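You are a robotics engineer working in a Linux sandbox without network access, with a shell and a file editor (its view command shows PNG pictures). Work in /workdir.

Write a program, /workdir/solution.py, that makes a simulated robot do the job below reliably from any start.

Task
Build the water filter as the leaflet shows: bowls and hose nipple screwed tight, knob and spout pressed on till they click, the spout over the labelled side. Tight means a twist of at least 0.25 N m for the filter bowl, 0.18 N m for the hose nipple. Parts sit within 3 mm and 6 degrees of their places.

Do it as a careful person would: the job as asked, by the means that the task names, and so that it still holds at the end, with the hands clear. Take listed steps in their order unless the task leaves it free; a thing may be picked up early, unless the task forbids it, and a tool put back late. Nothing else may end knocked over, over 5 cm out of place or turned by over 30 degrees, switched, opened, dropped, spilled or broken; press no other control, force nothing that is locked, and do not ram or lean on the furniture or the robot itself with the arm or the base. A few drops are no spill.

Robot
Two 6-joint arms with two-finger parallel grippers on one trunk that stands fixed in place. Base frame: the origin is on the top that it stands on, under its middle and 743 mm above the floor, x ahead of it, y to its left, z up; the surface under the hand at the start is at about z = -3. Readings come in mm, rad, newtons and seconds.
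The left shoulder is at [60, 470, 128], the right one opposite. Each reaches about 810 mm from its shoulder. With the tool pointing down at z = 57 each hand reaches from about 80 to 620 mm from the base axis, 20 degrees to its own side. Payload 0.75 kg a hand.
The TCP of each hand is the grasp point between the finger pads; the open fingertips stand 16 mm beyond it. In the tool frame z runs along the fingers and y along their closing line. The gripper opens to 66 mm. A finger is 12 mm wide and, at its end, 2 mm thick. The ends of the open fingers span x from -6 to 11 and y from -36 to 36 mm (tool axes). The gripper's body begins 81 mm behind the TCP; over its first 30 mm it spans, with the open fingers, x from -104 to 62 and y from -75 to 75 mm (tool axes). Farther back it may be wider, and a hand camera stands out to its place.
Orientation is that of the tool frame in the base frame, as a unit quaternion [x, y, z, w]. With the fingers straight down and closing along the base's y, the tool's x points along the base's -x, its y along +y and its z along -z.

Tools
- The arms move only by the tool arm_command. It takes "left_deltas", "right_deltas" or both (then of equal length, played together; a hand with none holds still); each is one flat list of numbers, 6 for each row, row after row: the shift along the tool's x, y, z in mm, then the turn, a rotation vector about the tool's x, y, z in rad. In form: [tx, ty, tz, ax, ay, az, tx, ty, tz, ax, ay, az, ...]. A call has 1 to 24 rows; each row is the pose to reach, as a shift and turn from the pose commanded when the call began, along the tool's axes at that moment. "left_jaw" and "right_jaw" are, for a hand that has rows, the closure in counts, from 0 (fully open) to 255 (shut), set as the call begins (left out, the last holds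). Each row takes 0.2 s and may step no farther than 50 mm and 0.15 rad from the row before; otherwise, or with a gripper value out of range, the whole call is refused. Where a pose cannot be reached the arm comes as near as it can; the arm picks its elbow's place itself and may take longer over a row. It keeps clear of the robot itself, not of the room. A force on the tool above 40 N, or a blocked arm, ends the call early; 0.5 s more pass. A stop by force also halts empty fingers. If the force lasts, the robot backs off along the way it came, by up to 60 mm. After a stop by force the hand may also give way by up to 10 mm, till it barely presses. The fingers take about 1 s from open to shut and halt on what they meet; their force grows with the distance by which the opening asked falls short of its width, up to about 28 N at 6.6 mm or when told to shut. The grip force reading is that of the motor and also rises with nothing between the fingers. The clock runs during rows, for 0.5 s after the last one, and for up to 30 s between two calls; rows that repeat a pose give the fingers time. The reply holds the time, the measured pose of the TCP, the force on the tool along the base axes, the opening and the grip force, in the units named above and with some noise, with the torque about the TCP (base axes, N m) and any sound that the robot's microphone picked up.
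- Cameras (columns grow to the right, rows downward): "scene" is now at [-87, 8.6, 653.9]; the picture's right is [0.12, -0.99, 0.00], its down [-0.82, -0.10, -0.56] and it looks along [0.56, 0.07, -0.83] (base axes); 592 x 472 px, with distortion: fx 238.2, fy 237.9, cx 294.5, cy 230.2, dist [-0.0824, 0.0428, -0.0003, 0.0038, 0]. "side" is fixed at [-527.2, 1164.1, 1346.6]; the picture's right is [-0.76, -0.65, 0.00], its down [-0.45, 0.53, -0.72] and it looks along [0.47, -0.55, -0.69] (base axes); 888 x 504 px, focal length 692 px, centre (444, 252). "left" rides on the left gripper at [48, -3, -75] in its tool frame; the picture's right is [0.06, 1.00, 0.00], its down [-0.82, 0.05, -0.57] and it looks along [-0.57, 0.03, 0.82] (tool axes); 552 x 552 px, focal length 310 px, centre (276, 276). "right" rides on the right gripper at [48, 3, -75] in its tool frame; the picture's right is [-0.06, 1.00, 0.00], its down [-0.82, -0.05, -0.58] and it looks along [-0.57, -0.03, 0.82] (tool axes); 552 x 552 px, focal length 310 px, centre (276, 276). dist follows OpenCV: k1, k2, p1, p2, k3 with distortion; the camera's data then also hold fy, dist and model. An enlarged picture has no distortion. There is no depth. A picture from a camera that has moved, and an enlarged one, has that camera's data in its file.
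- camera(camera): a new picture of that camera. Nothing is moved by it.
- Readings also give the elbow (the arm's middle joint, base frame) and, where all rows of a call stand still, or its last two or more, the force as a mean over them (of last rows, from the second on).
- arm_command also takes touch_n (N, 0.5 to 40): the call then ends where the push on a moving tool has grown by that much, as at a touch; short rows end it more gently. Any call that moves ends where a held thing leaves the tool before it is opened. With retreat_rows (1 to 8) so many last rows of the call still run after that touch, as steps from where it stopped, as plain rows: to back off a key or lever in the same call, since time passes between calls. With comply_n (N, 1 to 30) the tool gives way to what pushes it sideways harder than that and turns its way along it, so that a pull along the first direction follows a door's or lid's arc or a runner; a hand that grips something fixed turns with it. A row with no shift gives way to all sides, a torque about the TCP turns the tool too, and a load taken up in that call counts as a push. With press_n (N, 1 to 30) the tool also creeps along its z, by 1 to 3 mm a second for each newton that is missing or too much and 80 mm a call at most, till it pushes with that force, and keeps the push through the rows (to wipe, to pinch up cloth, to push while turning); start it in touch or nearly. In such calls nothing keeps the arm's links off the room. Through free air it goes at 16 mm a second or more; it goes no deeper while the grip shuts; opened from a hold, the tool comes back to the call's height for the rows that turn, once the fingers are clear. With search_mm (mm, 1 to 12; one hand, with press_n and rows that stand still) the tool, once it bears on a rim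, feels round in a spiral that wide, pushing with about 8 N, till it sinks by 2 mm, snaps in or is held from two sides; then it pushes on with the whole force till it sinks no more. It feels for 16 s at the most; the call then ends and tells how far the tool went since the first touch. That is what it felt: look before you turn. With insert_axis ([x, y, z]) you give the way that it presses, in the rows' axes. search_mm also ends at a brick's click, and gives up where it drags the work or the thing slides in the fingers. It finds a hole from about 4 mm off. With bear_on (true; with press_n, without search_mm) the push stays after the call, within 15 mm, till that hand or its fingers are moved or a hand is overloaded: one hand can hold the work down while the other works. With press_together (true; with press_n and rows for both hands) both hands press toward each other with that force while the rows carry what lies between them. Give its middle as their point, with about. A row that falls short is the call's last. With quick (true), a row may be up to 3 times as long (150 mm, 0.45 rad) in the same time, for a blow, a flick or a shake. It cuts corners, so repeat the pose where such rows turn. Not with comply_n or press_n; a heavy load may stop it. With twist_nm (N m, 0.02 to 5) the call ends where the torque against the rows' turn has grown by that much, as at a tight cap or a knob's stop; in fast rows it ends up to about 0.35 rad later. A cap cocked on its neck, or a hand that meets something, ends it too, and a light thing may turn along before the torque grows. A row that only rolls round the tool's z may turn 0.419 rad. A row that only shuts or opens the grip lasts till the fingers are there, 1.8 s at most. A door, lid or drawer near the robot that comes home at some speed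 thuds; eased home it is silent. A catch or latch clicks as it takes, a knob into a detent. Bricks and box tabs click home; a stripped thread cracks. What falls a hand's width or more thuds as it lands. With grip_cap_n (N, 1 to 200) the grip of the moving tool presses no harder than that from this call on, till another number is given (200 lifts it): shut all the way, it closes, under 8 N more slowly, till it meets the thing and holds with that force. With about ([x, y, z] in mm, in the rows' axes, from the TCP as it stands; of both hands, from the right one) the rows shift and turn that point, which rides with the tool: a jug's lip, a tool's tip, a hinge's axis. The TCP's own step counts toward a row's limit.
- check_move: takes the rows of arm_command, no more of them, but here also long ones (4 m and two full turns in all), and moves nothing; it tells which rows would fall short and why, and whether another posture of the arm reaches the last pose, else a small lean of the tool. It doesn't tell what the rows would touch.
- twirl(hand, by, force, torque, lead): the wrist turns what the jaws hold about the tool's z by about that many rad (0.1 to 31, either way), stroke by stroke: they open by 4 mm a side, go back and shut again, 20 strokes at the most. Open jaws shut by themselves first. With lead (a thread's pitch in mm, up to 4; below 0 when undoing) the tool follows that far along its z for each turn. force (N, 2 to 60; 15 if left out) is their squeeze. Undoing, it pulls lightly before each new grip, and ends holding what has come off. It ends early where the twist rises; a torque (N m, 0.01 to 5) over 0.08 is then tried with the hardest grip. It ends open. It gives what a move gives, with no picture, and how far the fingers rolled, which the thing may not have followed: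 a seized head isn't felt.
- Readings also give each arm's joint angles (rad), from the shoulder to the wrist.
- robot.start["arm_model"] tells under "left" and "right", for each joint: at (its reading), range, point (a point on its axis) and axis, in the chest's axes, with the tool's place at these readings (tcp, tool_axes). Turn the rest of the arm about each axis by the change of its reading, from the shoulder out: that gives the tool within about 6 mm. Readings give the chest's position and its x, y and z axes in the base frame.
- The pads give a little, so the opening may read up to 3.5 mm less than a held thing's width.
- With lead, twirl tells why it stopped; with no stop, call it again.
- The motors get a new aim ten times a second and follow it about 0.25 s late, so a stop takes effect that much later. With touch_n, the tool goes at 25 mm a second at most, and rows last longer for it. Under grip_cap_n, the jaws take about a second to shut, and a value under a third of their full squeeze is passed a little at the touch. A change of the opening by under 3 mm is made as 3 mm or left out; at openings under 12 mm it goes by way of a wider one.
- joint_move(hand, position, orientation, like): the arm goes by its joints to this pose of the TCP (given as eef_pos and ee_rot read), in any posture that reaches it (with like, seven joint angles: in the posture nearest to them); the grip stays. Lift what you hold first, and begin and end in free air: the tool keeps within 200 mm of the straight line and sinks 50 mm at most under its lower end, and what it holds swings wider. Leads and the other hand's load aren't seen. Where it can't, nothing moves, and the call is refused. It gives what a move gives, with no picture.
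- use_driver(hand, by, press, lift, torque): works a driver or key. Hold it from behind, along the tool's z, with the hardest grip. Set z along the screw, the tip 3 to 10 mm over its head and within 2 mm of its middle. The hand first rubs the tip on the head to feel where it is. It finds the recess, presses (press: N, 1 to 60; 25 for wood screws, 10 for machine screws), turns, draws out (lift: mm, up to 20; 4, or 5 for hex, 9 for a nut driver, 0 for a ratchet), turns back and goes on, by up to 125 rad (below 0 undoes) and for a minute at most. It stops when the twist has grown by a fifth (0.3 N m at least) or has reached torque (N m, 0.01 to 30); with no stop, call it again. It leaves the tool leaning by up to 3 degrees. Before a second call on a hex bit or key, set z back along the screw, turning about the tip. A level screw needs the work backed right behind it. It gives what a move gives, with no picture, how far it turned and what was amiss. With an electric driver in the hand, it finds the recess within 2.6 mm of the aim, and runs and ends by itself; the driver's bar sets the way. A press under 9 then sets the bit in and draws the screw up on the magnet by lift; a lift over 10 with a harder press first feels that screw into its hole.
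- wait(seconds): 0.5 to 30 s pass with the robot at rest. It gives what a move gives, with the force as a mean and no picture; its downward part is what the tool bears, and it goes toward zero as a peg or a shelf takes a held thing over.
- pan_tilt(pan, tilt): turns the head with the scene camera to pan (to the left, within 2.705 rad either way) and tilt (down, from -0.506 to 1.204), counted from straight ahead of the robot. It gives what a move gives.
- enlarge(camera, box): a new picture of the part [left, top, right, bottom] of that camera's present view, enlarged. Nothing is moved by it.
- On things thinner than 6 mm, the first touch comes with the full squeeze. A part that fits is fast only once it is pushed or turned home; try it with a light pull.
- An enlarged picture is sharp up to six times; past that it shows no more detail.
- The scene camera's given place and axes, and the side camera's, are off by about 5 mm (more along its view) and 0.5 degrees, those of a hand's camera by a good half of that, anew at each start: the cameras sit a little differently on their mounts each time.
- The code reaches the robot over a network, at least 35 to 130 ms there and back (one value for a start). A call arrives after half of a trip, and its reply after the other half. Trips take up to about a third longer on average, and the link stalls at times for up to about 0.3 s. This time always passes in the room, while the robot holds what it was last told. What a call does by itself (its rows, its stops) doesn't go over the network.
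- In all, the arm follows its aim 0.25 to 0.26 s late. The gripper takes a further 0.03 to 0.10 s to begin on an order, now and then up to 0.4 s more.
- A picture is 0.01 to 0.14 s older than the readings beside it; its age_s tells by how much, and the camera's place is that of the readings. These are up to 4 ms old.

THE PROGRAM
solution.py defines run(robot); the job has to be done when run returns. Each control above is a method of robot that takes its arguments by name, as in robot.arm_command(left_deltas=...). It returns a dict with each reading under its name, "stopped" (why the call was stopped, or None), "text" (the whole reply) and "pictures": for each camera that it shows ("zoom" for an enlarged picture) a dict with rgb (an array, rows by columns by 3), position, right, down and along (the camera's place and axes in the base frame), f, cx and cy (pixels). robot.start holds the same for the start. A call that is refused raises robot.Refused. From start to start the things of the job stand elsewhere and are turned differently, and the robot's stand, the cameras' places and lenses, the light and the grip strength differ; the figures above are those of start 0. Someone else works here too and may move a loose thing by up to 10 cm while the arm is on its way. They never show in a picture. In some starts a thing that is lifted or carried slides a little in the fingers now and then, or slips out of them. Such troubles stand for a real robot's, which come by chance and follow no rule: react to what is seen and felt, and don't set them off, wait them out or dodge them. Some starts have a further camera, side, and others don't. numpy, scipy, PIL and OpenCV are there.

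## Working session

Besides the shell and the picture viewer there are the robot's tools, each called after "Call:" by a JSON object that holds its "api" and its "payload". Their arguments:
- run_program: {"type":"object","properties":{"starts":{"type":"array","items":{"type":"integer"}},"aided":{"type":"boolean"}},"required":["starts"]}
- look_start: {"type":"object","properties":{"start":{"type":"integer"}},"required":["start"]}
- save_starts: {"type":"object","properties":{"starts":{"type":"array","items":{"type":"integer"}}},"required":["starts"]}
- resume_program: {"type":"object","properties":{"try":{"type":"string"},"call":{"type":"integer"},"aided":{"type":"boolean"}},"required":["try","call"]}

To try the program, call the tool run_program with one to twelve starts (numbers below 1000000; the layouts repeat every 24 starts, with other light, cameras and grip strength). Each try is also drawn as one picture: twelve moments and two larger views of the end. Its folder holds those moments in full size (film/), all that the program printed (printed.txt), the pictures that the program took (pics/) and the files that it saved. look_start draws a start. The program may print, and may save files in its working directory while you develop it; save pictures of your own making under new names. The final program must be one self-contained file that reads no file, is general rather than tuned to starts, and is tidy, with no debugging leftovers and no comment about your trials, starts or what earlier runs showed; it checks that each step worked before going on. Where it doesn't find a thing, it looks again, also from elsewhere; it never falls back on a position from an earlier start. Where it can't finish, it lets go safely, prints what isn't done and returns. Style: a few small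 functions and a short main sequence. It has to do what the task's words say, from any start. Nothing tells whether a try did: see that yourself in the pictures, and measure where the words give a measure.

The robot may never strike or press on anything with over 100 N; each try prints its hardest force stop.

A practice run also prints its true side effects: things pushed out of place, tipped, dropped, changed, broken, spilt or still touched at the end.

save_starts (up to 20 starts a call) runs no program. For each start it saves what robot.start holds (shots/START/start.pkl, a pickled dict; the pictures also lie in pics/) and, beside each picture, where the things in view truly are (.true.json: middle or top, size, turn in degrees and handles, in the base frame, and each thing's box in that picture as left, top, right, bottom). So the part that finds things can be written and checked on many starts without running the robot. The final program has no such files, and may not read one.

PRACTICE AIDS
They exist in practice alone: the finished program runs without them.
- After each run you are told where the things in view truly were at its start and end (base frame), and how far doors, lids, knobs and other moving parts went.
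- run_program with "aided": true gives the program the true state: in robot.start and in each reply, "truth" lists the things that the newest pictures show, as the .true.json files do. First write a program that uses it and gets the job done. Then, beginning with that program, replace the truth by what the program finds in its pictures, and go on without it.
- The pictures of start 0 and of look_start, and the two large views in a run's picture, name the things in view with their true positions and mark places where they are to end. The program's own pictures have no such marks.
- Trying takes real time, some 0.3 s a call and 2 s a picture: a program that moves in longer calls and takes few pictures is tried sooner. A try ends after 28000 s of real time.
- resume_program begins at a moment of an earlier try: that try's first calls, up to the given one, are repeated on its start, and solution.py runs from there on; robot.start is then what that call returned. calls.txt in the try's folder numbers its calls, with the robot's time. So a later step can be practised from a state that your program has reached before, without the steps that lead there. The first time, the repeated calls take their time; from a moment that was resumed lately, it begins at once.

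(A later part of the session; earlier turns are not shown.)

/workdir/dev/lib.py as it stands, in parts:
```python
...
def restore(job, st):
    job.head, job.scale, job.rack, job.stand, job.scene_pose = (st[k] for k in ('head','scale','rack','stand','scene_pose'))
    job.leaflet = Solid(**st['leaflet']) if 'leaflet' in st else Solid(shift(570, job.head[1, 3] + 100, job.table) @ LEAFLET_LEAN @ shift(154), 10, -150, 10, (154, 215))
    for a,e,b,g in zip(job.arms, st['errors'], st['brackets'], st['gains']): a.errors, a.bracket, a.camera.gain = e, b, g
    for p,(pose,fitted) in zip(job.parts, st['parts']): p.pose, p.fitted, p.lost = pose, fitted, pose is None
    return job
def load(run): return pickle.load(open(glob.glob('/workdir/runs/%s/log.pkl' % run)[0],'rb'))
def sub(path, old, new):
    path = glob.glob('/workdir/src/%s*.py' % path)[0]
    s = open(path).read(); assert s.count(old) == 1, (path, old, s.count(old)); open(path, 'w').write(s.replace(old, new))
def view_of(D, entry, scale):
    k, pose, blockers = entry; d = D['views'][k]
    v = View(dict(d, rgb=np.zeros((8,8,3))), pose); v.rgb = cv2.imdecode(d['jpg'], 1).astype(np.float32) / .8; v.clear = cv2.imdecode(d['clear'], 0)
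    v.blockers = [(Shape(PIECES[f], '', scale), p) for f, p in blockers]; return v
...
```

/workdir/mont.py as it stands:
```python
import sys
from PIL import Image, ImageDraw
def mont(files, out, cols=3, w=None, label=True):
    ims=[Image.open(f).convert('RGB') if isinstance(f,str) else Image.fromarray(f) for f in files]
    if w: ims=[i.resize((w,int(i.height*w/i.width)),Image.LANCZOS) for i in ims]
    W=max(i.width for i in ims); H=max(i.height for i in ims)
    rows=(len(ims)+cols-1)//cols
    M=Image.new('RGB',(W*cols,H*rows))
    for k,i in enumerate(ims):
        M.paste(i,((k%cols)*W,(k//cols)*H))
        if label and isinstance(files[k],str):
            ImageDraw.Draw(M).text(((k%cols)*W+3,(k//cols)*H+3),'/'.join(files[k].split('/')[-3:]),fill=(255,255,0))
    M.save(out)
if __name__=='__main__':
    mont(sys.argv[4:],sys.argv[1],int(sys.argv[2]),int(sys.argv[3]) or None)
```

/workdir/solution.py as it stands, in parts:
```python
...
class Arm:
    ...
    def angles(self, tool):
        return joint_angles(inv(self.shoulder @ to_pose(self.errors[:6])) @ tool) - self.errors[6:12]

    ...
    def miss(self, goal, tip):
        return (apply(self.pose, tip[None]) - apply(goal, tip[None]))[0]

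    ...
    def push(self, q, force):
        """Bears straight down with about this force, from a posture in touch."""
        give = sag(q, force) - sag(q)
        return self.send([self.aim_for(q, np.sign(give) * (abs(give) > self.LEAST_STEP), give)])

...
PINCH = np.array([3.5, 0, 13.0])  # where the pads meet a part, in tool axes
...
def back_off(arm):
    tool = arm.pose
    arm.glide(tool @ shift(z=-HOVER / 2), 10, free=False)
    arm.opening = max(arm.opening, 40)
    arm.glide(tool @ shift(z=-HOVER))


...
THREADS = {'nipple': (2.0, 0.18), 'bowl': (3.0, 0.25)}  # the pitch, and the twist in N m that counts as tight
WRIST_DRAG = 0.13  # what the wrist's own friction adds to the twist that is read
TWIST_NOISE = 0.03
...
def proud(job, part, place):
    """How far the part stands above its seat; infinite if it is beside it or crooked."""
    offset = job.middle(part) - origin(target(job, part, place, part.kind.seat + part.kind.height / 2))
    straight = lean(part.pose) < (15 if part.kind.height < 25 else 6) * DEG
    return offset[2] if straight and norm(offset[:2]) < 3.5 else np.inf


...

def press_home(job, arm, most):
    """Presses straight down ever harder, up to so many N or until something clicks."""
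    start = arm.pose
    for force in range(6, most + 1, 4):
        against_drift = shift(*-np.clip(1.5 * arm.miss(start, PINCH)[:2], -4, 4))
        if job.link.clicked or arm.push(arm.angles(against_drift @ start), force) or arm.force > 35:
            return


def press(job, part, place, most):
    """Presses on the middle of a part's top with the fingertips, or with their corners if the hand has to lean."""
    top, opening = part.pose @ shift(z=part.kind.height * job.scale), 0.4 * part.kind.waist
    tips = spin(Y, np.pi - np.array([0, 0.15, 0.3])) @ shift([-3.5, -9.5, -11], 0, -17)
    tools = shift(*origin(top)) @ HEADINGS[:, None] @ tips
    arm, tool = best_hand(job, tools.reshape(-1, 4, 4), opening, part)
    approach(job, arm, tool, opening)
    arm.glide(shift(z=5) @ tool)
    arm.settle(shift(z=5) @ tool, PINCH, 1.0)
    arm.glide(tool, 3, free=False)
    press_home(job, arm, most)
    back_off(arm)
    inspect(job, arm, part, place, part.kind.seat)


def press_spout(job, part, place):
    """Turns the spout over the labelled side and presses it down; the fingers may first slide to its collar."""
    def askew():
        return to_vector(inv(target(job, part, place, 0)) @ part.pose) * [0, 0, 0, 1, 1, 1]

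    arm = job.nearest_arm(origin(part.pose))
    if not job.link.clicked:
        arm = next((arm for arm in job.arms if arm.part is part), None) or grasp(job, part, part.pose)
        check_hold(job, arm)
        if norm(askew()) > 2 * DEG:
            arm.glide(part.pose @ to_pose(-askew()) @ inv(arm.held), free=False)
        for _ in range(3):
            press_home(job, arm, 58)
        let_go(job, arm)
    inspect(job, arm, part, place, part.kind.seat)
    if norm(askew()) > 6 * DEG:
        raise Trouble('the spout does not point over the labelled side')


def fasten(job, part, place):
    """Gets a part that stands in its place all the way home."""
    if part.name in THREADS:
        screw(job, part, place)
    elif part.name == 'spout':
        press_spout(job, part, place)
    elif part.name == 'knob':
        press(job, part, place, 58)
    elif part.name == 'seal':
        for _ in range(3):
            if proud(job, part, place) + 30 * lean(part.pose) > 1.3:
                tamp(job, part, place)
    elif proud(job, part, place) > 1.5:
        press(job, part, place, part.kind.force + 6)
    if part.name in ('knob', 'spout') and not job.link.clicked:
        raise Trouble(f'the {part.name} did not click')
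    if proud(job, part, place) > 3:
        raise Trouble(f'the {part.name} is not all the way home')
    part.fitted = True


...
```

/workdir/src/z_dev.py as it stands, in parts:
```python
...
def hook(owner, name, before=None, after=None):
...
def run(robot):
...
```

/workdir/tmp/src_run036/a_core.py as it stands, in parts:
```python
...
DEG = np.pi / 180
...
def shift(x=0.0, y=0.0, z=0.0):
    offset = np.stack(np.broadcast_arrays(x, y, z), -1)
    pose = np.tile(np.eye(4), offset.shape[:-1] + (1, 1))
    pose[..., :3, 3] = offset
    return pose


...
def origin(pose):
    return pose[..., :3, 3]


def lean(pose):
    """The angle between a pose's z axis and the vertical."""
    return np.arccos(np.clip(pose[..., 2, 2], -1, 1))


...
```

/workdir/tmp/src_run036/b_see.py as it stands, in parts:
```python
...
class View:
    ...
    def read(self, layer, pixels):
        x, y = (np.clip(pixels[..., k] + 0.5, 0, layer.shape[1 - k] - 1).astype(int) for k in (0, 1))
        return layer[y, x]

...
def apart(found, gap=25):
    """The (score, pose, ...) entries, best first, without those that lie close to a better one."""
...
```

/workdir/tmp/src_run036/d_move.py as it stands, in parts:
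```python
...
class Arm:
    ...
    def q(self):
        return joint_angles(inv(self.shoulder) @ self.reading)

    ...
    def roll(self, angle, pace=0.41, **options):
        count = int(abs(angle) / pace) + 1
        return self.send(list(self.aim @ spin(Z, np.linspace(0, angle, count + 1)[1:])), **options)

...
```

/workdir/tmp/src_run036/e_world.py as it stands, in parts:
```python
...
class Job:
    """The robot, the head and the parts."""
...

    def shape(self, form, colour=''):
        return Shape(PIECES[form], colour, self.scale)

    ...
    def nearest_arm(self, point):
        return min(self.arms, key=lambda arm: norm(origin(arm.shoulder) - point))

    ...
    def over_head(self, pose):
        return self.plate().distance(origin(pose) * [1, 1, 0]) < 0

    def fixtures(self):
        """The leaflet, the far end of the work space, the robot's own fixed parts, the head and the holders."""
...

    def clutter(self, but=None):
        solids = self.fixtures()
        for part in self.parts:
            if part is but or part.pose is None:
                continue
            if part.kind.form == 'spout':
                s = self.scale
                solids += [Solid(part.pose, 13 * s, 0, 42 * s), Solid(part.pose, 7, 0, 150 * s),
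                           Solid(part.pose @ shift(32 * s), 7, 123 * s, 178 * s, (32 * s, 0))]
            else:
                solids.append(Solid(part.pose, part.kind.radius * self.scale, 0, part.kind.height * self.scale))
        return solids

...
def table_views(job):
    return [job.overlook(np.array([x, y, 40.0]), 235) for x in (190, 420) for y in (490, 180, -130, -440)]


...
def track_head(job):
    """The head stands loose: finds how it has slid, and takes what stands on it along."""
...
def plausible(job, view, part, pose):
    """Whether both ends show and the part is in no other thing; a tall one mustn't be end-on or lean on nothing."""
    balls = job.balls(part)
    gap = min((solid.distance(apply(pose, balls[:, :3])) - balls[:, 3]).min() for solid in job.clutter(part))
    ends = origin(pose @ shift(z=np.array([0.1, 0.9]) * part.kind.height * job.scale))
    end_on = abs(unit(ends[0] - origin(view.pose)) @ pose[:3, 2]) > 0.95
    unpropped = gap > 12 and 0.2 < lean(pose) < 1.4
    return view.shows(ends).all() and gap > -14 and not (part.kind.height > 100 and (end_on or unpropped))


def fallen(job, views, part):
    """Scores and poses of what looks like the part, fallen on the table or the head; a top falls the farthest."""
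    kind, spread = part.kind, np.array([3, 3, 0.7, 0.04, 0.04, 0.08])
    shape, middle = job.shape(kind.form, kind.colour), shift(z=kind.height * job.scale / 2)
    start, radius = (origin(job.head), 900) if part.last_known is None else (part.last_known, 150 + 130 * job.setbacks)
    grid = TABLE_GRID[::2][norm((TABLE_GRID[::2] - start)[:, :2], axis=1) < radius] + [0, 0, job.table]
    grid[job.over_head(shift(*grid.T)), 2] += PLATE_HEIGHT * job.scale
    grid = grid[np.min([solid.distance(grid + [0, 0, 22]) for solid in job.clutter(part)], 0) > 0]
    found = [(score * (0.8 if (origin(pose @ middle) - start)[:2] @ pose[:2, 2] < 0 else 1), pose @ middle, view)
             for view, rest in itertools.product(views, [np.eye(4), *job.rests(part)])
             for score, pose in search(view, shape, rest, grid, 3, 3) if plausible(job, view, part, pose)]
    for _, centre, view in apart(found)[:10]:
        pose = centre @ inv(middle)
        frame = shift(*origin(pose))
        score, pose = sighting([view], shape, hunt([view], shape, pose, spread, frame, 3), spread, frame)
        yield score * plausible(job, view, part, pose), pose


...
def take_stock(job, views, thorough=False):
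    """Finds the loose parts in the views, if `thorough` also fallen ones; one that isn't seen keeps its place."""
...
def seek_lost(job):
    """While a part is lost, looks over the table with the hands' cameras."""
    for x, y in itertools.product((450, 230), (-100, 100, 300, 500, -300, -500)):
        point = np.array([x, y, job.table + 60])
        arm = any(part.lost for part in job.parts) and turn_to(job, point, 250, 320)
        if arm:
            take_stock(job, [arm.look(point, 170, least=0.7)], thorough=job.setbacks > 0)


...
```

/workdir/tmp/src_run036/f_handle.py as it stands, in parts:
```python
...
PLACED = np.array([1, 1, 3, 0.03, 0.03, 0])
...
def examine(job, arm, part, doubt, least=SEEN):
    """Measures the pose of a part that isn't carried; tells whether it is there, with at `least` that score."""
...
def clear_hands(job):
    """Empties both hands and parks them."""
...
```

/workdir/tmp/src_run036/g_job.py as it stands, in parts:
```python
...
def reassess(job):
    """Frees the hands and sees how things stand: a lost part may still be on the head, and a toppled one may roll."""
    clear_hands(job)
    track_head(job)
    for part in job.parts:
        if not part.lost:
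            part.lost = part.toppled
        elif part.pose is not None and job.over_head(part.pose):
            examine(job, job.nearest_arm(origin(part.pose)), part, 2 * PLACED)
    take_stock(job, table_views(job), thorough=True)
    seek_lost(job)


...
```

View /workdir/runs/037_start168/film.png

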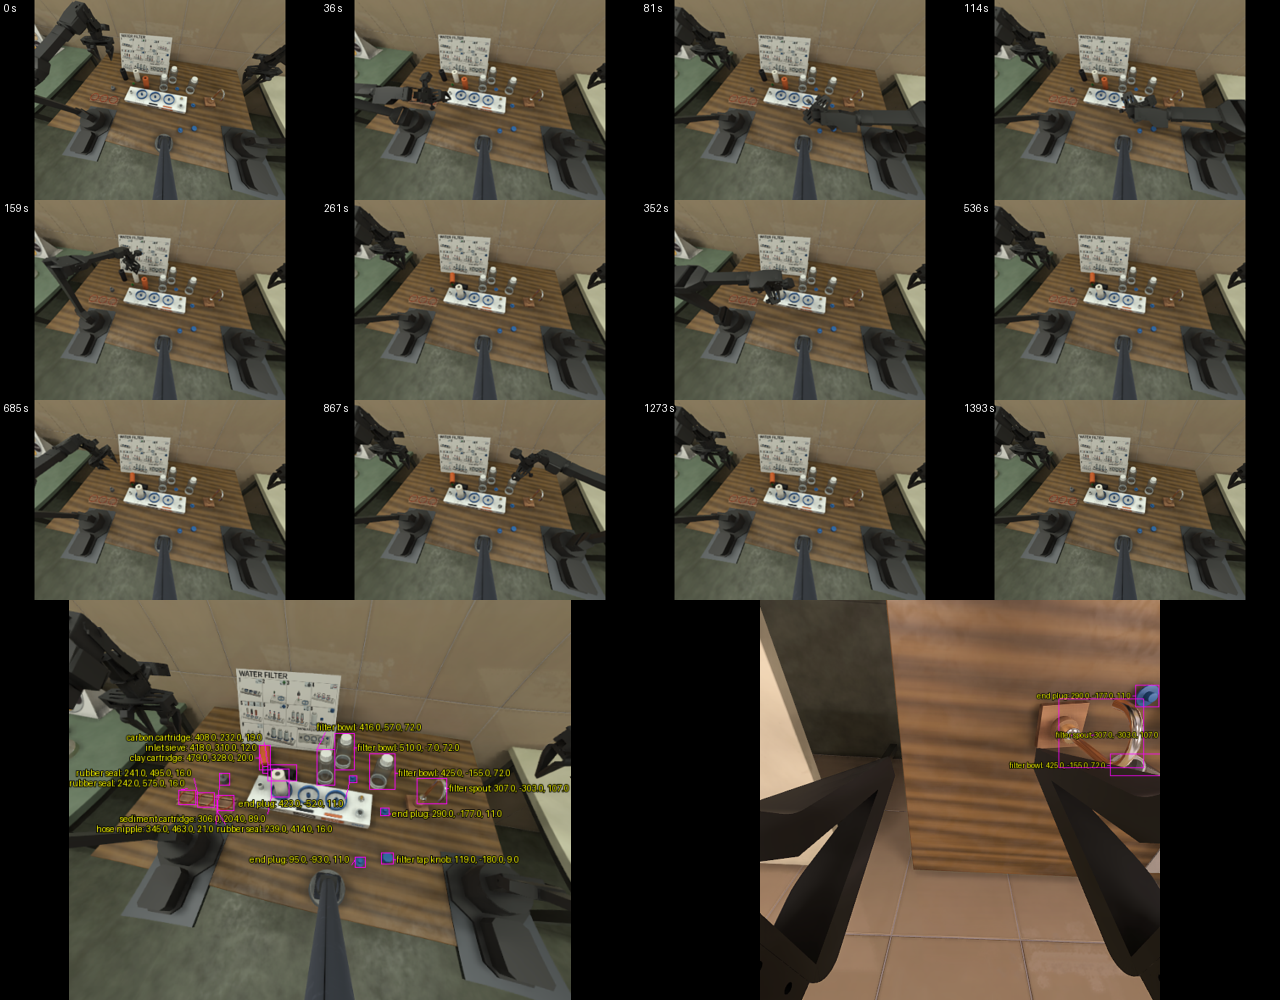

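```bash
cd /workdir && cat > tmp/a.py <<'E'
exec(open('/workdir/dev/lib.py').read())
D=load('037_start168')
job=restore(Job(FakeRobot), D['state'])
for p in job.parts:
    print(p.name, None if p.pose is None else origin(p.pose))
F=[f for f in D['fits'] if 'fallen' in f['by']]
print(len(F))
for f in sorted(F,key=lambda f:-f.get('score',0))[:10]:
    print(f['n'], '%.2f'%f['score'], origin(f['pose']@shift(z=50)), round(lean(f['pose'])/DEG))
E
python tmp/a.py; cat dev/resume.py; cat src/x_plug.py; cat src/d_move.py | sed -n 1,200p
```

```text
sieve [419.22 296.18  -4.25]
nipple [349.64 450.9   -4.24]
seal [246.25 485.02  12.53]
seal [243.16 404.43  12.54]
seal [249.29 565.53  12.53]
sediment cartridge [304.99 192.86  33.17]
carbon cartridge None
clay cartridge [411.19 183.21  -4.25]
plug [  86.67 -100.58   -4.25]
plug [415.12 -66.75  -4.25]
plug [ 280.1  -187.57   -4.25]
bowl [503.43 -22.78  -4.26]
bowl [411.17  42.72  -4.25]
bowl [ 415.4  -169.12   -4.24]
knob [ 108.67 -186.32   -4.25]
spout [ 326.85 -312.71   15.73]
471
195 0.41 [399.6  225.48  26.55] 84
191 0.39 [398.4    6.64  37.49] 66
153 0.38 [383.   249.64  48.54] 42
148 0.36 [372.03 111.07  51.43] 30
227 0.33 [452.85 -35.63  45.54] 51
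171 0.31 [437.71  97.27  43.81] 45
296 0.31 [365.38   2.55  48.07] 40
193 0.31 [379.88 168.2   42.44] 58
131 0.31 [434.85  96.97  46.68] 45
173 0.30 [406.95  -1.3   50.99] 35
# usage: resume.py RUN STEP COUNT  -> builds solution.py, prints the call number
exec(open('/workdir/dev/lib.py').read())
import base64, subprocess
D = load(sys.argv[1]); st = next(s for s in D['states'] if sum(f for _, f in s['parts']) == int(sys.argv[2])); st['count'] = int(sys.argv[3])
subprocess.run(['/workdir/build.sh', *sys.argv[4:], 'z_dev.py'])
s = open('/workdir/solution.py').read().replace('RESUME = None', 'RESUME = %r' % base64.b64encode(pickle.dumps(st)))
open('/workdir/solution.py', 'w').write(s); print('call', st['n'])

STEPS = STEPS[5:11]
def press2(job, part, place, most, level, opening):
    top = part.pose @ shift(z=level * job.scale)
    tips = spin(Y, np.pi - np.array([0, 0.15, 0.3])) @ shift([-3.5, -9.5, -11], 0, -17)
    tools = shift(*origin(top)) @ HEADINGS[:, None] @ tips
    arm, tool = best_hand(job, tools.reshape(-1, 4, 4), opening, part)
    approach(job, arm, tool, opening)
    arm.glide(shift(z=26.4 - level + 5) @ tool)
    arm.settle(shift(z=26.4 - level + 5) @ tool, PINCH, 1.0)
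    arm.glide(tool, 4, free=False)
    press_home(job, arm, most)
    f = arm.force
    back_off(arm)
    inspect(job, arm, part, place, part.kind.seat)
    return '%.0fN l%.2f' % (f, np.pi - lean(tool))
_fasten = fasten
def fasten(job, part, place):
    if part.name != 'plug': return _fasten(job, part, place)
    def true(word):
        return min((t for t in DEV['truth'] if word in t['name']), key=lambda t: norm((t['centre'] - job.middle(part))[:2]))
    def now():
        return '%.1f/%d (%.1f/%.0f)' % (true('plug')['centre'][2] - true('cartr')['centre'][2] - 56.2 * job.scale, true('plug')['tilt'], proud(job, part, place), lean(part.pose) / DEG)
    out = [now()]
    ways = [('top', 26.4, 5.3), ('flange', 13.7, 21 * job.scale)]
    for name, level, opening in ways[::1 if (DEV['n'] % 2) else -1]:
        out += [name, press2(job, part, place, 58, level, opening), now()]
    say('X', *out)
    part.fitted = True


# ------------------------------------------------------------------ the robot

def camera_pose(picture):
    pose = shift(*picture['position'])
    pose[:3, :3] = Rotation.from_matrix(np.c_[picture['right'], picture['down'], picture['along']]).as_matrix()
    return pose


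class Link:
    """The robot, its arms and its newest readings."""

    def __init__(self, robot):
        self.robot, self.readings, self.clicked = robot, robot.start, False
        self.arms = [Arm(self, name) for name in ('left', 'right')]

    def call(self, control, **arguments):
        try:
            reply = getattr(self.robot, control)(**arguments)
        except self.robot.Refused as refusal:
            raise Trouble(f'{control} was refused: {refusal}') from refusal
        if 'left_eef_pos' in reply:
            self.readings = reply
        self.clicked |= bool(re.search('^heard.*(snap|click)', reply['text'], re.MULTILINE))
        return reply


class Camera:
    """Takes enlarged pictures, which have no distortion, and evens out their colours."""

    def __init__(self, link, name, picture):
        self.link, self.name, self.lens, self.gain = link, name, View(picture, np.eye(4)), np.ones(3)

    def shoot(self, pose, point, radius):
        local = apply(inv(pose), point[None])[0]
        size = np.array(self.lens.clear.shape[::-1])
        half = size / 2 * np.clip(2 * radius * self.lens.density(local) / size[0], 1 / 6, 1)
        middle = np.clip(self.lens.project(local), half, size - half)
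        box = [int(edge) for edge in np.r_[middle - half, middle + half]]
        picture = self.link.call('enlarge', camera=self.name, box=box)['pictures']['zoom']
        return dict(picture, rgb=picture['rgb'] * self.gain)


class Arm:
    """One arm. Joint angles are as they are read; poses are the true ones, as far as `errors` tells."""
    PARKED = np.array([0, -0.47, 1.71, 0, 1.9, 0])
    LEAST_STEP = np.array([0.12, 0.12, 0.12, 0.03, 0.03, 0.2]) * DEG

    def __init__(self, link, name):
        self.link, self.name = link, name
        self.shoulder = shift(60, 470 if name == 'left' else -470, 128)
        picture = link.readings['pictures'][name]
        self.camera, self.bracket = Camera(link, name, picture), inv(self.reading) @ camera_pose(picture)
        self.errors = np.zeros(18)  # of the shoulder's pose, the joints' zeros and the camera's mount
        self.droop, self.friction = np.zeros(6), np.array([0.38, 0.15, 0.2, 0.1, 0.08, 0.3]) * DEG
        self.aim, self.aim_known, self.opening = self.reading, False, 66.0
        self.part = self.held = self.source = None  # what it holds, its pose in tool axes, and where it was

    @property
    def reading(self):
        pose = shift(*self.link.readings[self.name + '_eef_pos'])
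        pose[:3, :3] = Rotation.from_quat(self.link.readings[self.name + '_ee_rot']).as_matrix()
        return pose

    @property
    def q(self):
        return joint_angles(inv(self.shoulder) @ self.reading)

    @property
    def pose(self):
        return self.tool(self.q)

    @property
    def gap(self):
        return self.link.readings[self.name + '_opening']

    @property
    def force(self):
        return norm(self.link.readings[self.name + '_force'])

    @property
    def twist(self):
        return self.link.readings[self.name + '_ft_torque'][2]

    @property
    def parked(self):
        return abs(self.q - self.PARKED).max() < 0.1

    def links(self, q):
        base = self.shoulder @ to_pose(self.errors[:6])
        return [base @ frame for frame in frames(q + self.errors[6:12])]

    def tool(self, q):
        return self.links(q)[2]

    def mount(self):
        return self.bracket @ to_pose(self.errors[12:])

    def angles(self, tool):
        return joint_angles(inv(self.shoulder @ to_pose(self.errors[:6])) @ tool) - self.errors[6:12]

    def look(self, point, radius, masked=True, least=0.35):
        """A view of what lies round a point, without what the fingers cover."""
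        picture = self.camera.shoot(self.pose @ self.mount(), point, radius)
        tool = self.tool(joint_angles(inv(self.shoulder) @ camera_pose(picture) @ inv(self.bracket)))
        view = View(picture, tool @ self.mount(), least)
        if masked:
            self.mask(view)
        return view

    def mask(self, view):
        for finger in fingers(self.gap, 75).pieces:
            view.mask(apply(view.pose @ inv(self.mount()), finger.corners))

    def hulls(self):
        """Sets of points that enclose the arm, piece by piece."""
        elbow, wrist, tool = self.links(self.q)
        star = unit(np.array(list(itertools.product((-1, 0, 1), repeat=3))))
        joints = origin(np.array([self.shoulder, elbow, wrist, tool @ shift(z=-130)]))
        return ([np.vstack([a + 48 * star, b + 48 * star]) for a, b in zip(joints, joints[1:])]
                + [apply(tool, ball[:3] + (ball[3] + 3) * star) for ball in HAND_BALLS]
                + [apply(tool, finger.corners) for finger in fingers(self.gap, 75).pieces])

    def send(self, aims, **options):
        """Commands poses in as few calls as it takes; tells why it was stopped, if it was."""
        rows = []
        for before, after in zip([self.aim, *aims], aims):
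            step = to_vector(inv(before) @ after)
            count = 1 if abs(step[:5]).max() < 1e-6 else int(max(norm(step[:3]) / 49, norm(step[3:]) / 0.147)) + 1
            rows.extend(before @ to_pose(np.linspace(0, step, count + 1)[1:]))
        for batch in np.array_split(rows, (len(rows) + 23) // 24):
            deltas = {self.name + '_deltas': to_vector(inv(self.aim) @ batch).ravel().tolist(),
                      self.name + '_jaw': int(round(255 * (1 - self.opening / 66)))}
            stopped = self.link.call('arm_command', **deltas, **options)['stopped']
            if stopped:
                for arm in self.link.arms:
                    arm.aim, arm.aim_known = arm.reading, False
                return stopped
            self.aim = batch[-1]
        return None

    def aim_for(self, q, way, give=0):
        """The command that brings the joints, turning this way, to q; their friction grows with their load."""
        sagging = sag(q)
        return self.shoulder @ frames(q + give - sagging - self.droop + (self.friction + abs(sagging) / 2) * way)[2]

    def follow(self, path, free=True):
        """Runs through joint angles, aiming past sag and friction; in free air it learns both."""
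        self.take_aim()
        at, aims = self.q, []
        for q in path:
            way = np.sign(q - at) * (abs(q - at) > 0.7 * self.LEAST_STEP)
            at = np.where(way, q, at)
            aims.append(self.aim_for(q, way))
        stopped = self.send(aims + aims[-1:])
        if stopped:
            raise Trouble(f'the {self.name} arm was stopped: {stopped}')
        if free:
            miss = np.clip(self.q - path[-1], -DEG, DEG) * abs(way)
            self.droop = np.clip(self.droop + 0.5 * miss, -0.7 * DEG, 0.7 * DEG)
            self.friction = np.clip(self.friction - 0.15 * miss * way, 0, 0.7 * DEG)

    def travel(self, path, room):
        """Goes along a path of joint angles: gently at both ends, and slowly where there is little room."""
        tools = self.tool(path)
        steps = to_vector(inv(tools[:-1]) @ tools[1:])
        lasts = np.maximum(norm(steps[:, :3], axis=1) / 42, norm(steps[:, 3:], axis=1) / 0.135)
        way = np.r_[0, np.cumsum(lasts / np.clip(room[1:] / 50, 0.25, 1))]
        rows = np.arange(int(way[-1] + 3.5))
        pace = np.cumsum(np.minimum(1, np.minimum(0.35 + 0.35 * rows, 0.04 + 0.3 * rows[::-1] ** 1.5)))
        self.follow(np.transpose([np.interp(pace / pace[-1] * way[-1], way, angle) for angle in path.T]))

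    def glide(self, goal, step=15, free=True):
        """Goes straight to a pose."""
        start = self.pose
        way = to_vector(inv(start) @ goal)
        count = int(max(norm(way[:3]) / step, norm(way[3:]) / 0.1) * 1.4) + 1
        shares = np.sin(np.linspace(0, np.pi / 2, count + 1)[1:, None])
        self.follow(self.within_reach(start @ to_pose(shares * way)), free)

    def within_reach(self, tools):
        q = self.angles(tools)
        if (q < LOWEST - [0, 0, 0.15, 0.5, 0.15, 0.07]).any() or (q > HIGHEST + 0.06).any():
            raise Trouble(f'a pose is beyond the {self.name} arm')
        return q

    def eased(self, tool):
        """The pose, leaned about the pinch as far as it takes to keep the elbow a little bent."""
        shoulder = origin(shift(z=HAND_LENGTH) @ inv(tool) @ self.shoulder @ to_pose(self.errors[:6]))
        axis = np.cross(unit(shoulder), [0, 0, 1])
        turn = max(norm(shoulder) - 598, 0) / (HAND_LENGTH + PINCH[2]) * axis / (axis @ axis)
        return tool @ to_pose(np.r_[PINCH, turn]) @ shift(*-PINCH)

    def nudge(self, goal, tip, free=True):
        """A small step to a pose. Big joints rest if theirs is too small; the wrist makes up for that at the tip."""
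        q = self.within_reach(goal)
        rest = (self.q - q) * (abs(self.q - q) < self.LEAST_STEP) * [1, 1, 1, 0, 0, 0]
        slope = jacobian(lambda angles: apply(self.tool(angles), tip[None])[0, :2], q)
        wrist = slope[:, 3:5]
```

```bash
cd /workdir && cat > tmp/ed.py <<'E'
exec(open('/workdir/dev/lib.py').read())
sub('e_', '''    def shape(self, form, colour=''):''', '''    @property
    def lost(self):
        return [part for part in self.parts if part.lost]

    def shape(self, form, colour=''):''')
sub('e_', '''    def clutter(self, but=None):
        solids = self.fixtures()
        for part in self.parts:
            if part is but or part.pose is None:''', '''    def clutter(self, *but):
        solids = self.fixtures()
        for part in self.parts:
            if part in but or part.pose is None:''')
sub('e_', '''balls[:, 3]).min() for solid in job.clutter(part))''', '''balls[:, 3]).min() for solid in job.clutter(*job.lost))''')
sub('e_', '''[0, 0, 22]) for solid in job.clutter(part)], 0) > 0]''', '''[0, 0, 22]) for solid in job.clutter(*job.lost)], 0) > 0]''')
sub('e_', '''arm = any(part.lost for part in job.parts) and turn_to''', '''arm = job.lost and turn_to''')
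E
python tmp/ed.py
cat > tmp/a.py <<'E'
exec(open('/workdir/dev/lib.py').read())
D=load('037_start168')
job=restore(Job(FakeRobot), D['state'])
E={}
for f in D['fits']:
    for e in f['views']: E[e[0]]=(e, f['n'])
V=[view_of(D,e,job.scale) for e,n in E.values() if n==171]
print(len(V))
job.setbacks=2
c=job.parts[6]; c.last_known=np.array([430,300,100.])
for p in job.parts:
    if p.pose is not None and not job.over_head(p.pose): p.lost=True; p.last_known=origin(p.pose)
t=time.time(); take_stock(job,V); print([p.name for p in job.lost], time.time()-t)
for p in job.lost:
    t=time.time(); F=apart(fallen(job,V,p)); print(p.name,'%.0fs'%(time.time()-t),*['%.2f %s %d;'%(s/p.kind.usual,origin(q@shift(z=52)).round(),round(lean(q)/DEG)) for s,q in F[:3]],flush=True)
for e,n in E.values():
    if 172<n<201:
        for p in job.lost[:1]:
            t=time.time(); F=apart(fallen(job,[view_of(D,e,job.scale)],p)); print(n,p.name,'%.0fs'%(time.time()-t),*['%.2f %s %d;'%(s/p.kind.usual,origin(q@shift(z=52)).round(),round(lean(q)/DEG)) for s,q in F[:3]],flush=True)
E
python tmp/a.py
```

```text
8
['carbon cartridge', 'clay cartridge'] 17.15451216697693
carbon cartridge 106s 0.32 [348. 137.  83.] 40; 0.24 [397. 129.  18.] 93; 0.24 [435.  96.  49.] 45;
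clay cartridge 180s 0.65 [480. 312.  19.] 90; 0.52 [465. 306.  25.] 80; 0.39 [230. 399.  41.] 66;
173 carbon cartridge 19s 0.13 [322. -91.  52.] 97; 0.12 [400. 224.  14.] 92; 0.10 [423. 247.  21.] 88;
176 carbon cartridge 20s 0.17 [556. -28.  24.] 82; 0.16 [335. 143.  89.] 46; 0.11 [384.  98.  48.] 7;
178 carbon cartridge 14s 0.70 [408. 220.  17.] 90; 0.16 [384. 143.  39.] 65; 0.14 [391. 162.  35.] 71;
180 carbon cartridge 6s 0.20 [270. 496.  50.] 36; 0.11 [275. 472.  48.] 53; 0.09 [269. 439.  53.] 36;
183 carbon cartridge 5s 0.14 [562. -33.  52.] 32; 0.08 [516. -75.  46.] 57; 0.04 [554.  25.  47.] 41;
187 carbon cartridge 2s 0.04 [310. -78.  65.] 82;
191 carbon cartridge 12s 0.15 [352. 108.  93.] 31; 0.13 [304.  53.  78.] 64; 0.10 [351.  63.  44.] 57;
193 carbon cartridge 14s 0.41 [378. 173.  47.] 57; 0.16 [358. 190.  93.] 29; 0.13 [356.  91.  80.] 55;
195 carbon cartridge 21s 0.65 [406. 223.  20.] 91; 0.31 [354. 263.  93.] 34; 0.30 [404. 188.  15.] 94;
198 carbon cartridge 0s
200 carbon cartridge 0s
```

```bash
cd /workdir && cat > tmp/ed.py <<'E'
exec(open('/workdir/dev/lib.py').read())
sub('g_', '''    """Frees the hands and sees how things stand: a lost part may still be on the head, and a toppled one may roll."""
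    clear_hands(job)
    track_head(job)
    for part in job.parts:
        if not part.lost:
            part.lost = part.toppled
        elif part.pose is not None and job.over_head(part.pose):
            examine(job, job.nearest_arm(origin(part.pose)), part, 2 * PLACED)
    take_stock(job, table_views(job), thorough=True)
''', '''    """Frees the hands and sees how things stand.

    A lost part may still be on the head, a toppled one may roll, and one that stays missing may have felled others.
    """
    clear_hands(job)
    track_head(job)
    doubt_all = job.setbacks > 1 and any(part.pose is None for part in job.parts)
    for part in job.parts:
        if not part.lost:
            part.lost = part.toppled or doubt_all and not job.over_head(part.pose)
        elif part.pose is not None and job.over_head(part.pose):
            examine(job, job.nearest_arm(origin(part.pose)), part, 2 * PLACED)
    views = table_views(job)
    if doubt_all:
        take_stock(job, views)
    take_stock(job, views, thorough=True)
''')
E
python tmp/ed.py; grep -h " X " runs/037_*/log.txt | cut -c1-200; sed -n 200,260p src/d_move.py
```

```text
[240 337s] X 1.2/4 (1.0/3) top 36N l0.00 0.2/0 (-0.3/1) flange 36N l0.00 0.2/0 (-0.4/1)
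[314 426s] X 0.2/1 (0.1/0) top 35N l0.00 0.2/0 (0.2/1) flange 38N l0.00 0.2/0 (-0.5/1)
[388 510s] X 0.2/1 (0.2/0) flange 37N l0.00 0.2/0 (-0.1/1) top 35N l0.00 0.2/0 (-0.3/1)
[257 367s] X 0.3/1 (-0.9/1) flange 4N l0.00 0.3/0 (-0.6/1) top 37N l0.00 0.3/0 (-0.9/1)
[344 458s] X 0.3/2 (0.1/2) top 36N l0.00 0.3/0 (-0.5/1) flange 3N l0.00 0.3/0 (-0.6/0)
[419 533s] X 2.3/2 (2.2/1) flange 4N l0.00 0.3/0 (-0.4/1) top 36N l0.00 0.3/0 (-0.5/0)
[252 350s] X 2.0/2 (1.6/1) flange 37N l0.00 -0.0/0 (-0.8/1) top 38N l0.00 -0.0/0 (-0.7/1)
[328 428s] X -0.0/1 (0.3/1) flange 4N l0.00 -0.0/0 (-0.3/1) top 36N l0.00 -0.0/0 (-0.2/0)
[410 529s] X -0.0/1 (-0.3/1) flange 37N l0.00 -0.0/0 (-0.3/0) top 4N l0.00 -0.0/0 (0.0/1)
[246 329s] X 1.0/2 (0.4/2) top 39N l0.00 0.0/0 (-1.2/0) flange 38N l0.00 0.0/0 (-1.3/1)
[318 402s] X 2.0/1 (0.9/0) flange 4N l0.00 0.0/0 (-1.4/0) top 37N l0.00 0.0/0 (-2.1/0)
[393 488s] X 0.0/0 (-0.1/0) top 38N l0.00 0.0/0 (-0.2/0) flange 37N l0.00 0.0/0 (-1.5/1)
[237 327s] X 0.3/1 (-0.2/0) top 36N l0.00 0.3/0 (-1.1/1) flange 36N l0.00 0.3/0 (-1.0/0)
[368 463s] X 0.3/1 (-1.1/1) top 37N l0.00 0.3/0 (-0.8/0) flange 35N l0.00 0.3/0 (-1.0/0)
[461 572s] X 0.3/1 (0.1/1) flange 35N l0.00 0.3/0 (-0.6/1) top 36N l0.00 0.3/0 (-0.6/1)
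[246 347s] X 0.8/1 (0.3/1) flange 40N l0.00 -0.2/0 (-0.9/0) top 38N l0.00 -0.2/0 (-1.0/1)
[330 431s] X 1.8/2 (1.4/1) top 35N l0.00 -0.2/0 (-0.7/1) flange 36N l0.00 -0.2/0 (-1.0/1)
[411 520s] X -0.2/1 (0.1/2) top 37N l0.00 -0.2/0 (-1.0/1) flange 36N l0.00 -0.2/0 (-0.8/1)
[242 338s] X 0.9/1 (1.3/1) flange 3N l0.00 -0.1/0 (-0.2/1) top 36N l0.00 -0.1/0 (-0.3/1)
[323 419s] X 0.9/3 (1.0/2) top 5N l0.00 -0.1/0 (0.2/1) flange 36N l0.00 -0.1/0 (0.1/0)
[397 501s] X -0.1/1 (0.5/0) top 37N l0.00 -0.1/0 (-0.3/1) flange 36N l0.00 -0.1/0 (-0.4/2)
        wrist = slope[:, 3:5]
        rest[3:5] = -np.linalg.solve(wrist.T @ wrist + 900 * np.eye(2), wrist.T @ slope @ rest)
        self.follow([q + rest], free)

    def miss(self, goal, tip):
        return (apply(self.pose, tip[None]) - apply(goal, tip[None]))[0]

    def settle(self, goal, tip, sideways, upward=1.2):
        """Nudges until the tip (in tool axes) is so close to where the goal has it."""
        for attempt in range(14):
            miss = self.miss(goal, tip) / (1 + 0.08 * attempt)
            if norm(miss[:2]) < sideways and abs(miss[2]) < upward:
                return
            self.nudge(goal, tip)

    def push(self, q, force):
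        """Bears straight down with about this force, from a posture in touch."""
        give = sag(q, force) - sag(q)
        return self.send([self.aim_for(q, np.sign(give) * (abs(give) > self.LEAST_STEP), give)])

    def grip(self, opening, squeeze=200):
        self.opening = min(opening, 66)
        self.send([self.aim], grip_cap_n=squeeze)

    def roll(self, angle, pace=0.41, **options):
        count = int(abs(angle) / pace) + 1
        return self.send(list(self.aim @ spin(Z, np.linspace(0, angle, count + 1)[1:])), **options)

    def take_aim(self):
        """Makes the commanded pose known, as it is not at the start or after a stop of either arm."""
        if not self.aim_known:
            aim = self.shoulder @ frames(self.q - sag(self.q))[2]
            try:
                self.link.call('joint_move', hand=self.name, position=origin(aim).tolist(),
                               orientation=Rotation.from_matrix(aim[:3, :3]).as_quat().tolist(),
                               like=list(self.link.readings[self.name + '_joint angles']))
            except Trouble:
                return
            self.aim, self.aim_known, self.droop = aim, True, np.zeros(6)

    def withdraw(self):
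        """Draws the hand up and in, then swings it aside: safe before anything has been seen."""
        drawn_in = np.where([1, 0, 0, 0, 0, 1], self.q, self.PARKED)
        self.travel(np.r_[np.linspace(self.q, drawn_in, 40), np.linspace(drawn_in, self.PARKED, 40)], np.full(80, 50))


# ------------------------------------------------------------------ keeping clear

PINCH = np.array([3.5, 0, 13.0])  # where the pads meet a part, in tool axes
HAND_BALLS = np.array([(x, y, -86, 15) for x in (-18, 7) for y in np.linspace(-63, 63, 7)]
                      + [(x, 0, -85, 15) for x in (32, 49)] + [(x, 0, -111, 28) for x in (-45, -66, -87)]
                      + [(0, 0, z, 42) for z in (-125, -160, -200)], float)
NO_LOAD = np.zeros((0, 4))
BERTH, WIDE_BERTH = 22, 45


@dataclass
class Solid:
    """A prism about the z axis of its pose: a rectangle of half sizes `half`, grown by `radius`."""
    pose: np.ndarray
    radius: float
```

```bash
cd /workdir && cat > tmp/ed.py <<'E'
exec(open('/workdir/dev/lib.py').read())
sub('g_', '''def press_home(job, arm, most):
    """Presses straight down ever harder, up to so many N or until something clicks."""
    start = arm.pose
    for force in range(6, most + 1, 4):
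        against_drift = shift(*-np.clip(1.5 * arm.miss(start, PINCH)[:2], -4, 4))
        if job.link.clicked or arm.push(arm.angles(against_drift @ start), force) or arm.force > 35:
            return
''', '''def press_home(job, arm, part):
    """Presses straight down ever harder, until the part clicks or has had its due."""
    start, most = arm.pose, PUSH_FITS.get(part.name, 14)
    for force in np.arange(6, 1.7 * most, 4):
        against_drift = shift(*-np.clip(1.5 * arm.miss(start, PINCH)[:2], -4, 4))
        if job.link.clicked or arm.push(arm.angles(against_drift @ start), force) or arm.force > most:
            return
''')
sub('g_', '''def press(job, part, place, most):''', '''def press(job, part, place):''')
sub('g_', '''    press_home(job, arm, most)
    back_off(arm)''', '''    press_home(job, arm, part)
    back_off(arm)''')
sub('g_', '''press_home(job, arm, 58)''', '''press_home(job, arm, part)''')
sub('g_', '''    elif part.name == 'knob':
        press(job, part, place, 58)
''', '')
sub('g_', '''    elif proud(job, part, place) > 1.5:
        press(job, part, place, part.kind.force + 6)''', '''    elif part.name in PUSH_FITS or proud(job, part, place) > 1.5:
        press(job, part, place)''')
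sub('g_', '''WRIST_DRAG = ''', '''PUSH_FITS = {'plug': 32, 'knob': 35, 'spout': 35}  # how hard they are pressed at most, in N
WRIST_DRAG = ''')
E
python tmp/ed.py; cat > src/x_carts.py <<'E'

STEPS = STEPS[5:11]
E
./build.sh z_dev.py x_carts.py; ./build.sh >/dev/null; python dev/lint.py; ./build.sh z_dev.py x_carts.py; tail -5 solution.py
```

```text
unused {'_'}
unused methods []
1957 lines; longer than 120: []
    except Exception: traceback.print_exc(file=LOG); print(traceback.format_exc()[-200:])
    job = DEV.pop('job'); DEV['state'] = state(job); pickle.dump(DEV, open('log.pkl', 'wb')); LOG.flush()
    print('real %.0f s, cpu %.0f, %d MB' % (time.time() - t0, time.process_time(), resource.getrusage(0).ru_maxrss / 1024))

STEPS = STEPS[5:11]
```

Call:
{"api": "run_program", "payload": {"starts": [168,169,171], "aided": true}}

```text
start 168: the program ran to its end; ended at 491 s after 359 calls; force stops 0; side effects: none; picture: runs/038_start168/film.png
truly, at the start (base frame, mm): rubber seal middle [242.0, 575.0, 16.0], turned -91.0 degrees; sediment cartridge middle [477.0, 290.0, 50.0], turned -60.0 degrees; end plug middle [95.0, -93.0, 11.0], turned -56.0 degrees; rubber seal middle [241.0, 495.0, 16.0], turned -91.0 degrees; carbon cartridge middle [475.0, 401.0, 50.0], turned -105.0 degrees; end plug middle [423.0, -52.0, 11.0], turned -90.0 degrees; rubber seal middle [239.0, 414.0, 16.0], turned -91.0 degrees; clay cartridge middle [412.0, 197.0, 50.0], turned -95.0 degrees; end plug middle [290.0, -177.0, 11.0], turned -107.0 degrees; inlet sieve middle [418.0, 310.0, 12.0], turned -73.0 degrees; filter bowl middle [416.0, 57.0, 72.0], turned -60.0 degrees; filter bowl middle [510.0, -7.0, 72.0], turned -99.0 degrees; filter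 bowl middle [425.0, -155.0, 72.0], turned -55.0 degrees; hose nipple middle [345.0, 463.0, 21.0], turned -108.0 degrees; filter tap knob middle [119.0, -180.0, 9.0], turned -65.0 degrees; filter spout middle [307.0, -303.0, 107.0], turned -87.0 degrees
truly, at the end (base frame, mm): rubber seal middle [242.0, 575.0, 16.0], turned -91.0 degrees; sediment cartridge middle [305.0, 204.0, 89.0], turned -81.0 degrees; end plug middle [305.0, 204.0, 144.0], turned -17.0 degrees; rubber seal middle [241.0, 495.0, 16.0], turned -91.0 degrees; carbon cartridge middle [299.0, 105.0, 89.0], turned -159.0 degrees; end plug middle [293.0, 4.0, 144.0], turned -93.0 degrees; rubber seal middle [239.0, 414.0, 16.0], turned -91.0 degrees; clay cartridge middle [292.0, 3.0, 89.0], turned -112.0 degrees; end plug middle [299.0, 105.0, 144.0], turned -37.0 degrees; inlet sieve middle [418.0, 310.0, 12.0], turned -73.0 degrees; filter bowl middle [416.0, 57.0, 72.0], turned -60.0 degrees; filter bowl middle [510.0, -7.0, 72.0], turned -99.0 degrees; filter bowl middle [425.0, -155.0, 72.0], turned -55.0 degrees; hose nipple middle [345.0, 463.0, 21.0], turned -108.0 degrees; filter tap knob middle [119.0, -180.0, 9.0], turned -65.0 degrees; filter spout middle [307.0, -303.0, 107.0], turned -87.0 degrees
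Setback: the left arm was stopped: stopped in row 6 (left hand): the held thing left the tool; the commanded pose is now the measured one.
The filter is built.
real 526 s, cpu 122, 213 MB

start 169: the program ran to its end; ended at 475 s after 336 calls; force stops 0; side effects: none; picture: runs/038_start169/film.png
truly, at the start (base frame, mm): rubber seal middle [204.0, 449.0, 16.0], turned -101.0 degrees; sediment cartridge middle [445.0, 196.0, 50.0], turned -84.0 degrees; end plug middle [158.0, -170.0, 12.0], turned -129.0 degrees; rubber seal middle [190.0, 378.0, 16.0], turned -101.0 degrees; carbon cartridge middle [434.0, 345.0, 50.0], turned -87.0 degrees; end plug middle [171.0, -258.0, 12.0], turned -122.0 degrees; rubber seal middle [176.0, 307.0, 16.0], turned -101.0 degrees; clay cartridge middle [437.0, 90.0, 50.0], turned -63.0 degrees; end plug middle [332.0, -246.0, 12.0], turned -93.0 degrees; inlet sieve middle [339.0, 311.0, 13.0], turned -97.0 degrees; filter bowl middle [411.0, -118.0, 70.0], turned -98.0 degrees; filter bowl middle [531.0, -155.0, 70.0], turned -95.0 degrees; filter bowl middle [416.0, -238.0, 70.0], turned -122.0 degrees; hose nipple middle [461.0, 280.0, 21.0], turned -61.0 degrees; filter tap knob middle [298.0, -308.0, 10.0], turned -69.0 degrees; filter spout middle [378.0, -430.0, 104.0], turned -102.0 degrees
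truly, at the end (base frame, mm): rubber seal middle [204.0, 449.0, 16.0], turned -101.0 degrees; sediment cartridge middle [287.0, 108.0, 86.0], turned -101.0 degrees; end plug middle [287.0, 108.0, 140.0], turned -100.0 degrees; rubber seal middle [190.0, 378.0, 16.0], turned -101.0 degrees; carbon cartridge middle [285.0, 10.0, 86.0], turned -129.0 degrees; end plug middle [285.0, 11.0, 140.0], turned -63.0 degrees; rubber seal middle [176.0, 307.0, 16.0], turned -101.0 degrees; clay cartridge middle [283.0, -86.0, 86.0], turned -94.0 degrees; end plug middle [282.0, -86.0, 140.0], turned 86.0 degrees; inlet sieve middle [339.0, 311.0, 13.0], turned -97.0 degrees; filter bowl middle [411.0, -118.0, 70.0], turned -98.0 degrees; filter bowl middle [531.0, -155.0, 70.0], turned -95.0 degrees; filter bowl middle [416.0, -238.0, 70.0], turned -122.0 degrees; hose nipple middle [461.0, 280.0, 21.0], turned -61.0 degrees; filter tap knob middle [298.0, -308.0, 10.0], turned -69.0 degrees; filter spout middle [378.0, -430.0, 104.0], turned -102.0 degrees
The filter is built.
real 504 s, cpu 103, 217 MB

start 171: the program ran to its end; ended at 433 s after 330 calls; force stops 0; side effects: none; picture: runs/038_start171/film.png
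truly, at the start (base frame, mm): rubber seal middle [196.0, 560.0, 18.0], turned -76.0 degrees; sediment cartridge middle [423.0, 387.0, 51.0], turned -93.0 degrees; end plug middle [103.0, -75.0, 12.0], turned -71.0 degrees; rubber seal middle [213.0, 492.0, 18.0], turned -76.0 degrees; carbon cartridge middle [415.0, 459.0, 51.0], turned -85.0 degrees; end plug middle [203.0, -160.0, 12.0], turned -102.0 degrees; rubber seal middle [230.0, 423.0, 18.0], turned -76.0 degrees; clay cartridge middle [398.0, 150.0, 51.0], turned -119.0 degrees; end plug middle [291.0, -197.0, 12.0], turned -97.0 degrees; inlet sieve middle [295.0, 365.0, 13.0], turned -88.0 degrees; filter bowl middle [400.0, -20.0, 72.0], turned -87.0 degrees; filter bowl middle [432.0, -125.0, 72.0], turned -97.0 degrees; filter bowl middle [447.0, -216.0, 72.0], turned -103.0 degrees; hose nipple middle [322.0, 449.0, 22.0], turned -62.0 degrees; filter tap knob middle [208.0, -226.0, 10.0], turned -65.0 degrees; filter spout middle [381.0, -302.0, 106.0], turned -127.0 degrees
truly, at the end (base frame, mm): rubber seal middle [196.0, 560.0, 18.0], turned -76.0 degrees; sediment cartridge middle [288.0, 203.0, 88.0], turned -96.0 degrees; end plug middle [287.0, 203.0, 143.0], turned -44.0 degrees; rubber seal middle [213.0, 492.0, 18.0], turned -76.0 degrees; carbon cartridge middle [284.0, 104.0, 88.0], turned -133.0 degrees; end plug middle [284.0, 103.0, 143.0], turned -61.0 degrees; rubber seal middle [230.0, 423.0, 18.0], turned -76.0 degrees; clay cartridge middle [278.0, 6.0, 88.0], turned -138.0 degrees; end plug middle [278.0, 6.0, 143.0], turned -40.0 degrees; inlet sieve middle [295.0, 365.0, 13.0], turned -88.0 degrees; filter bowl middle [400.0, -20.0, 72.0], turned -87.0 degrees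; filter bowl middle [432.0, -125.0, 72.0], turned -97.0 degrees; filter bowl middle [447.0, -216.0, 72.0], turned -103.0 degrees; hose nipple middle [322.0, 449.0, 22.0], turned -62.0 degrees; filter tap knob middle [208.0, -226.0, 10.0], turned -65.0 degrees; filter spout middle [381.0, -302.0, 106.0], turned -127.0 degrees
The filter is built.
real 479 s, cpu 104, 218 MB
```

```bash
cd /workdir && sed -n 115,126p runs/037_start168/calls.txt | cut -c1-120; cat > src/x_lk.py <<'E'

STEPS = STEPS[5:11]
hook(None, 'bring', lambda job, *a: job.parts[6].last_known is None and setattr(job.parts[6], 'last_known', np.array([430, 300, 100.])))
E
cat > tmp/a.py <<'E'
exec(open('/workdir/dev/lib.py').read())
import base64, subprocess
D = load('037_start168'); st = D['states'][1]; st['count'] = 2; st['n']=120
print([(c['n'],c['by'][:4]) for c in D['calls'] if 116<c['n']<125])
st['parts'][6]=(None,False)
st['arms']=[(a[0],False,66,a[3],a[4]) for a in st['arms']]
subprocess.run(['/workdir/build.sh', 'z_dev.py', 'x_lk.py'])
s = open('/workdir/solution.py').read().replace('RESUME = None', 'RESUME = %r' % base64.b64encode(pickle.dumps(st)))
open('/workdir/solution.py', 'w').write(s); print('call', st['n'])
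E
python tmp/a.py
```

```text
115 197.8 s arm_command
116 197.9 s enlarge
117 199.9 s arm_command
118 203.8 s arm_command
119 204.5 s arm_command
120 205.5 s arm_command
121 206.2 s joint_move
122 209.2 s arm_command
123 209.2 s enlarge
124 209.7 s enlarge
125 209.7 s enlarge
126 209.8 s enlarge
[(117, ['send', 'follow', 'glide', 'lift']), (118, ['send', 'follow', 'travel', 'go']), (119, ['send', 'grip', 'put_back', 'clear_hands']), (120, ['send', 'grip', 'clear_hands', 'reassess']), (121, ['take_aim', 'follow', 'travel', 'go']), (122, ['send', 'follow', 'travel', 'go']), (123, ['shoot', 'overlook', 'track_head', 'reassess']), (124, ['shoot', 'overlook', 'table_views', 'reassess'])]
call 120
```

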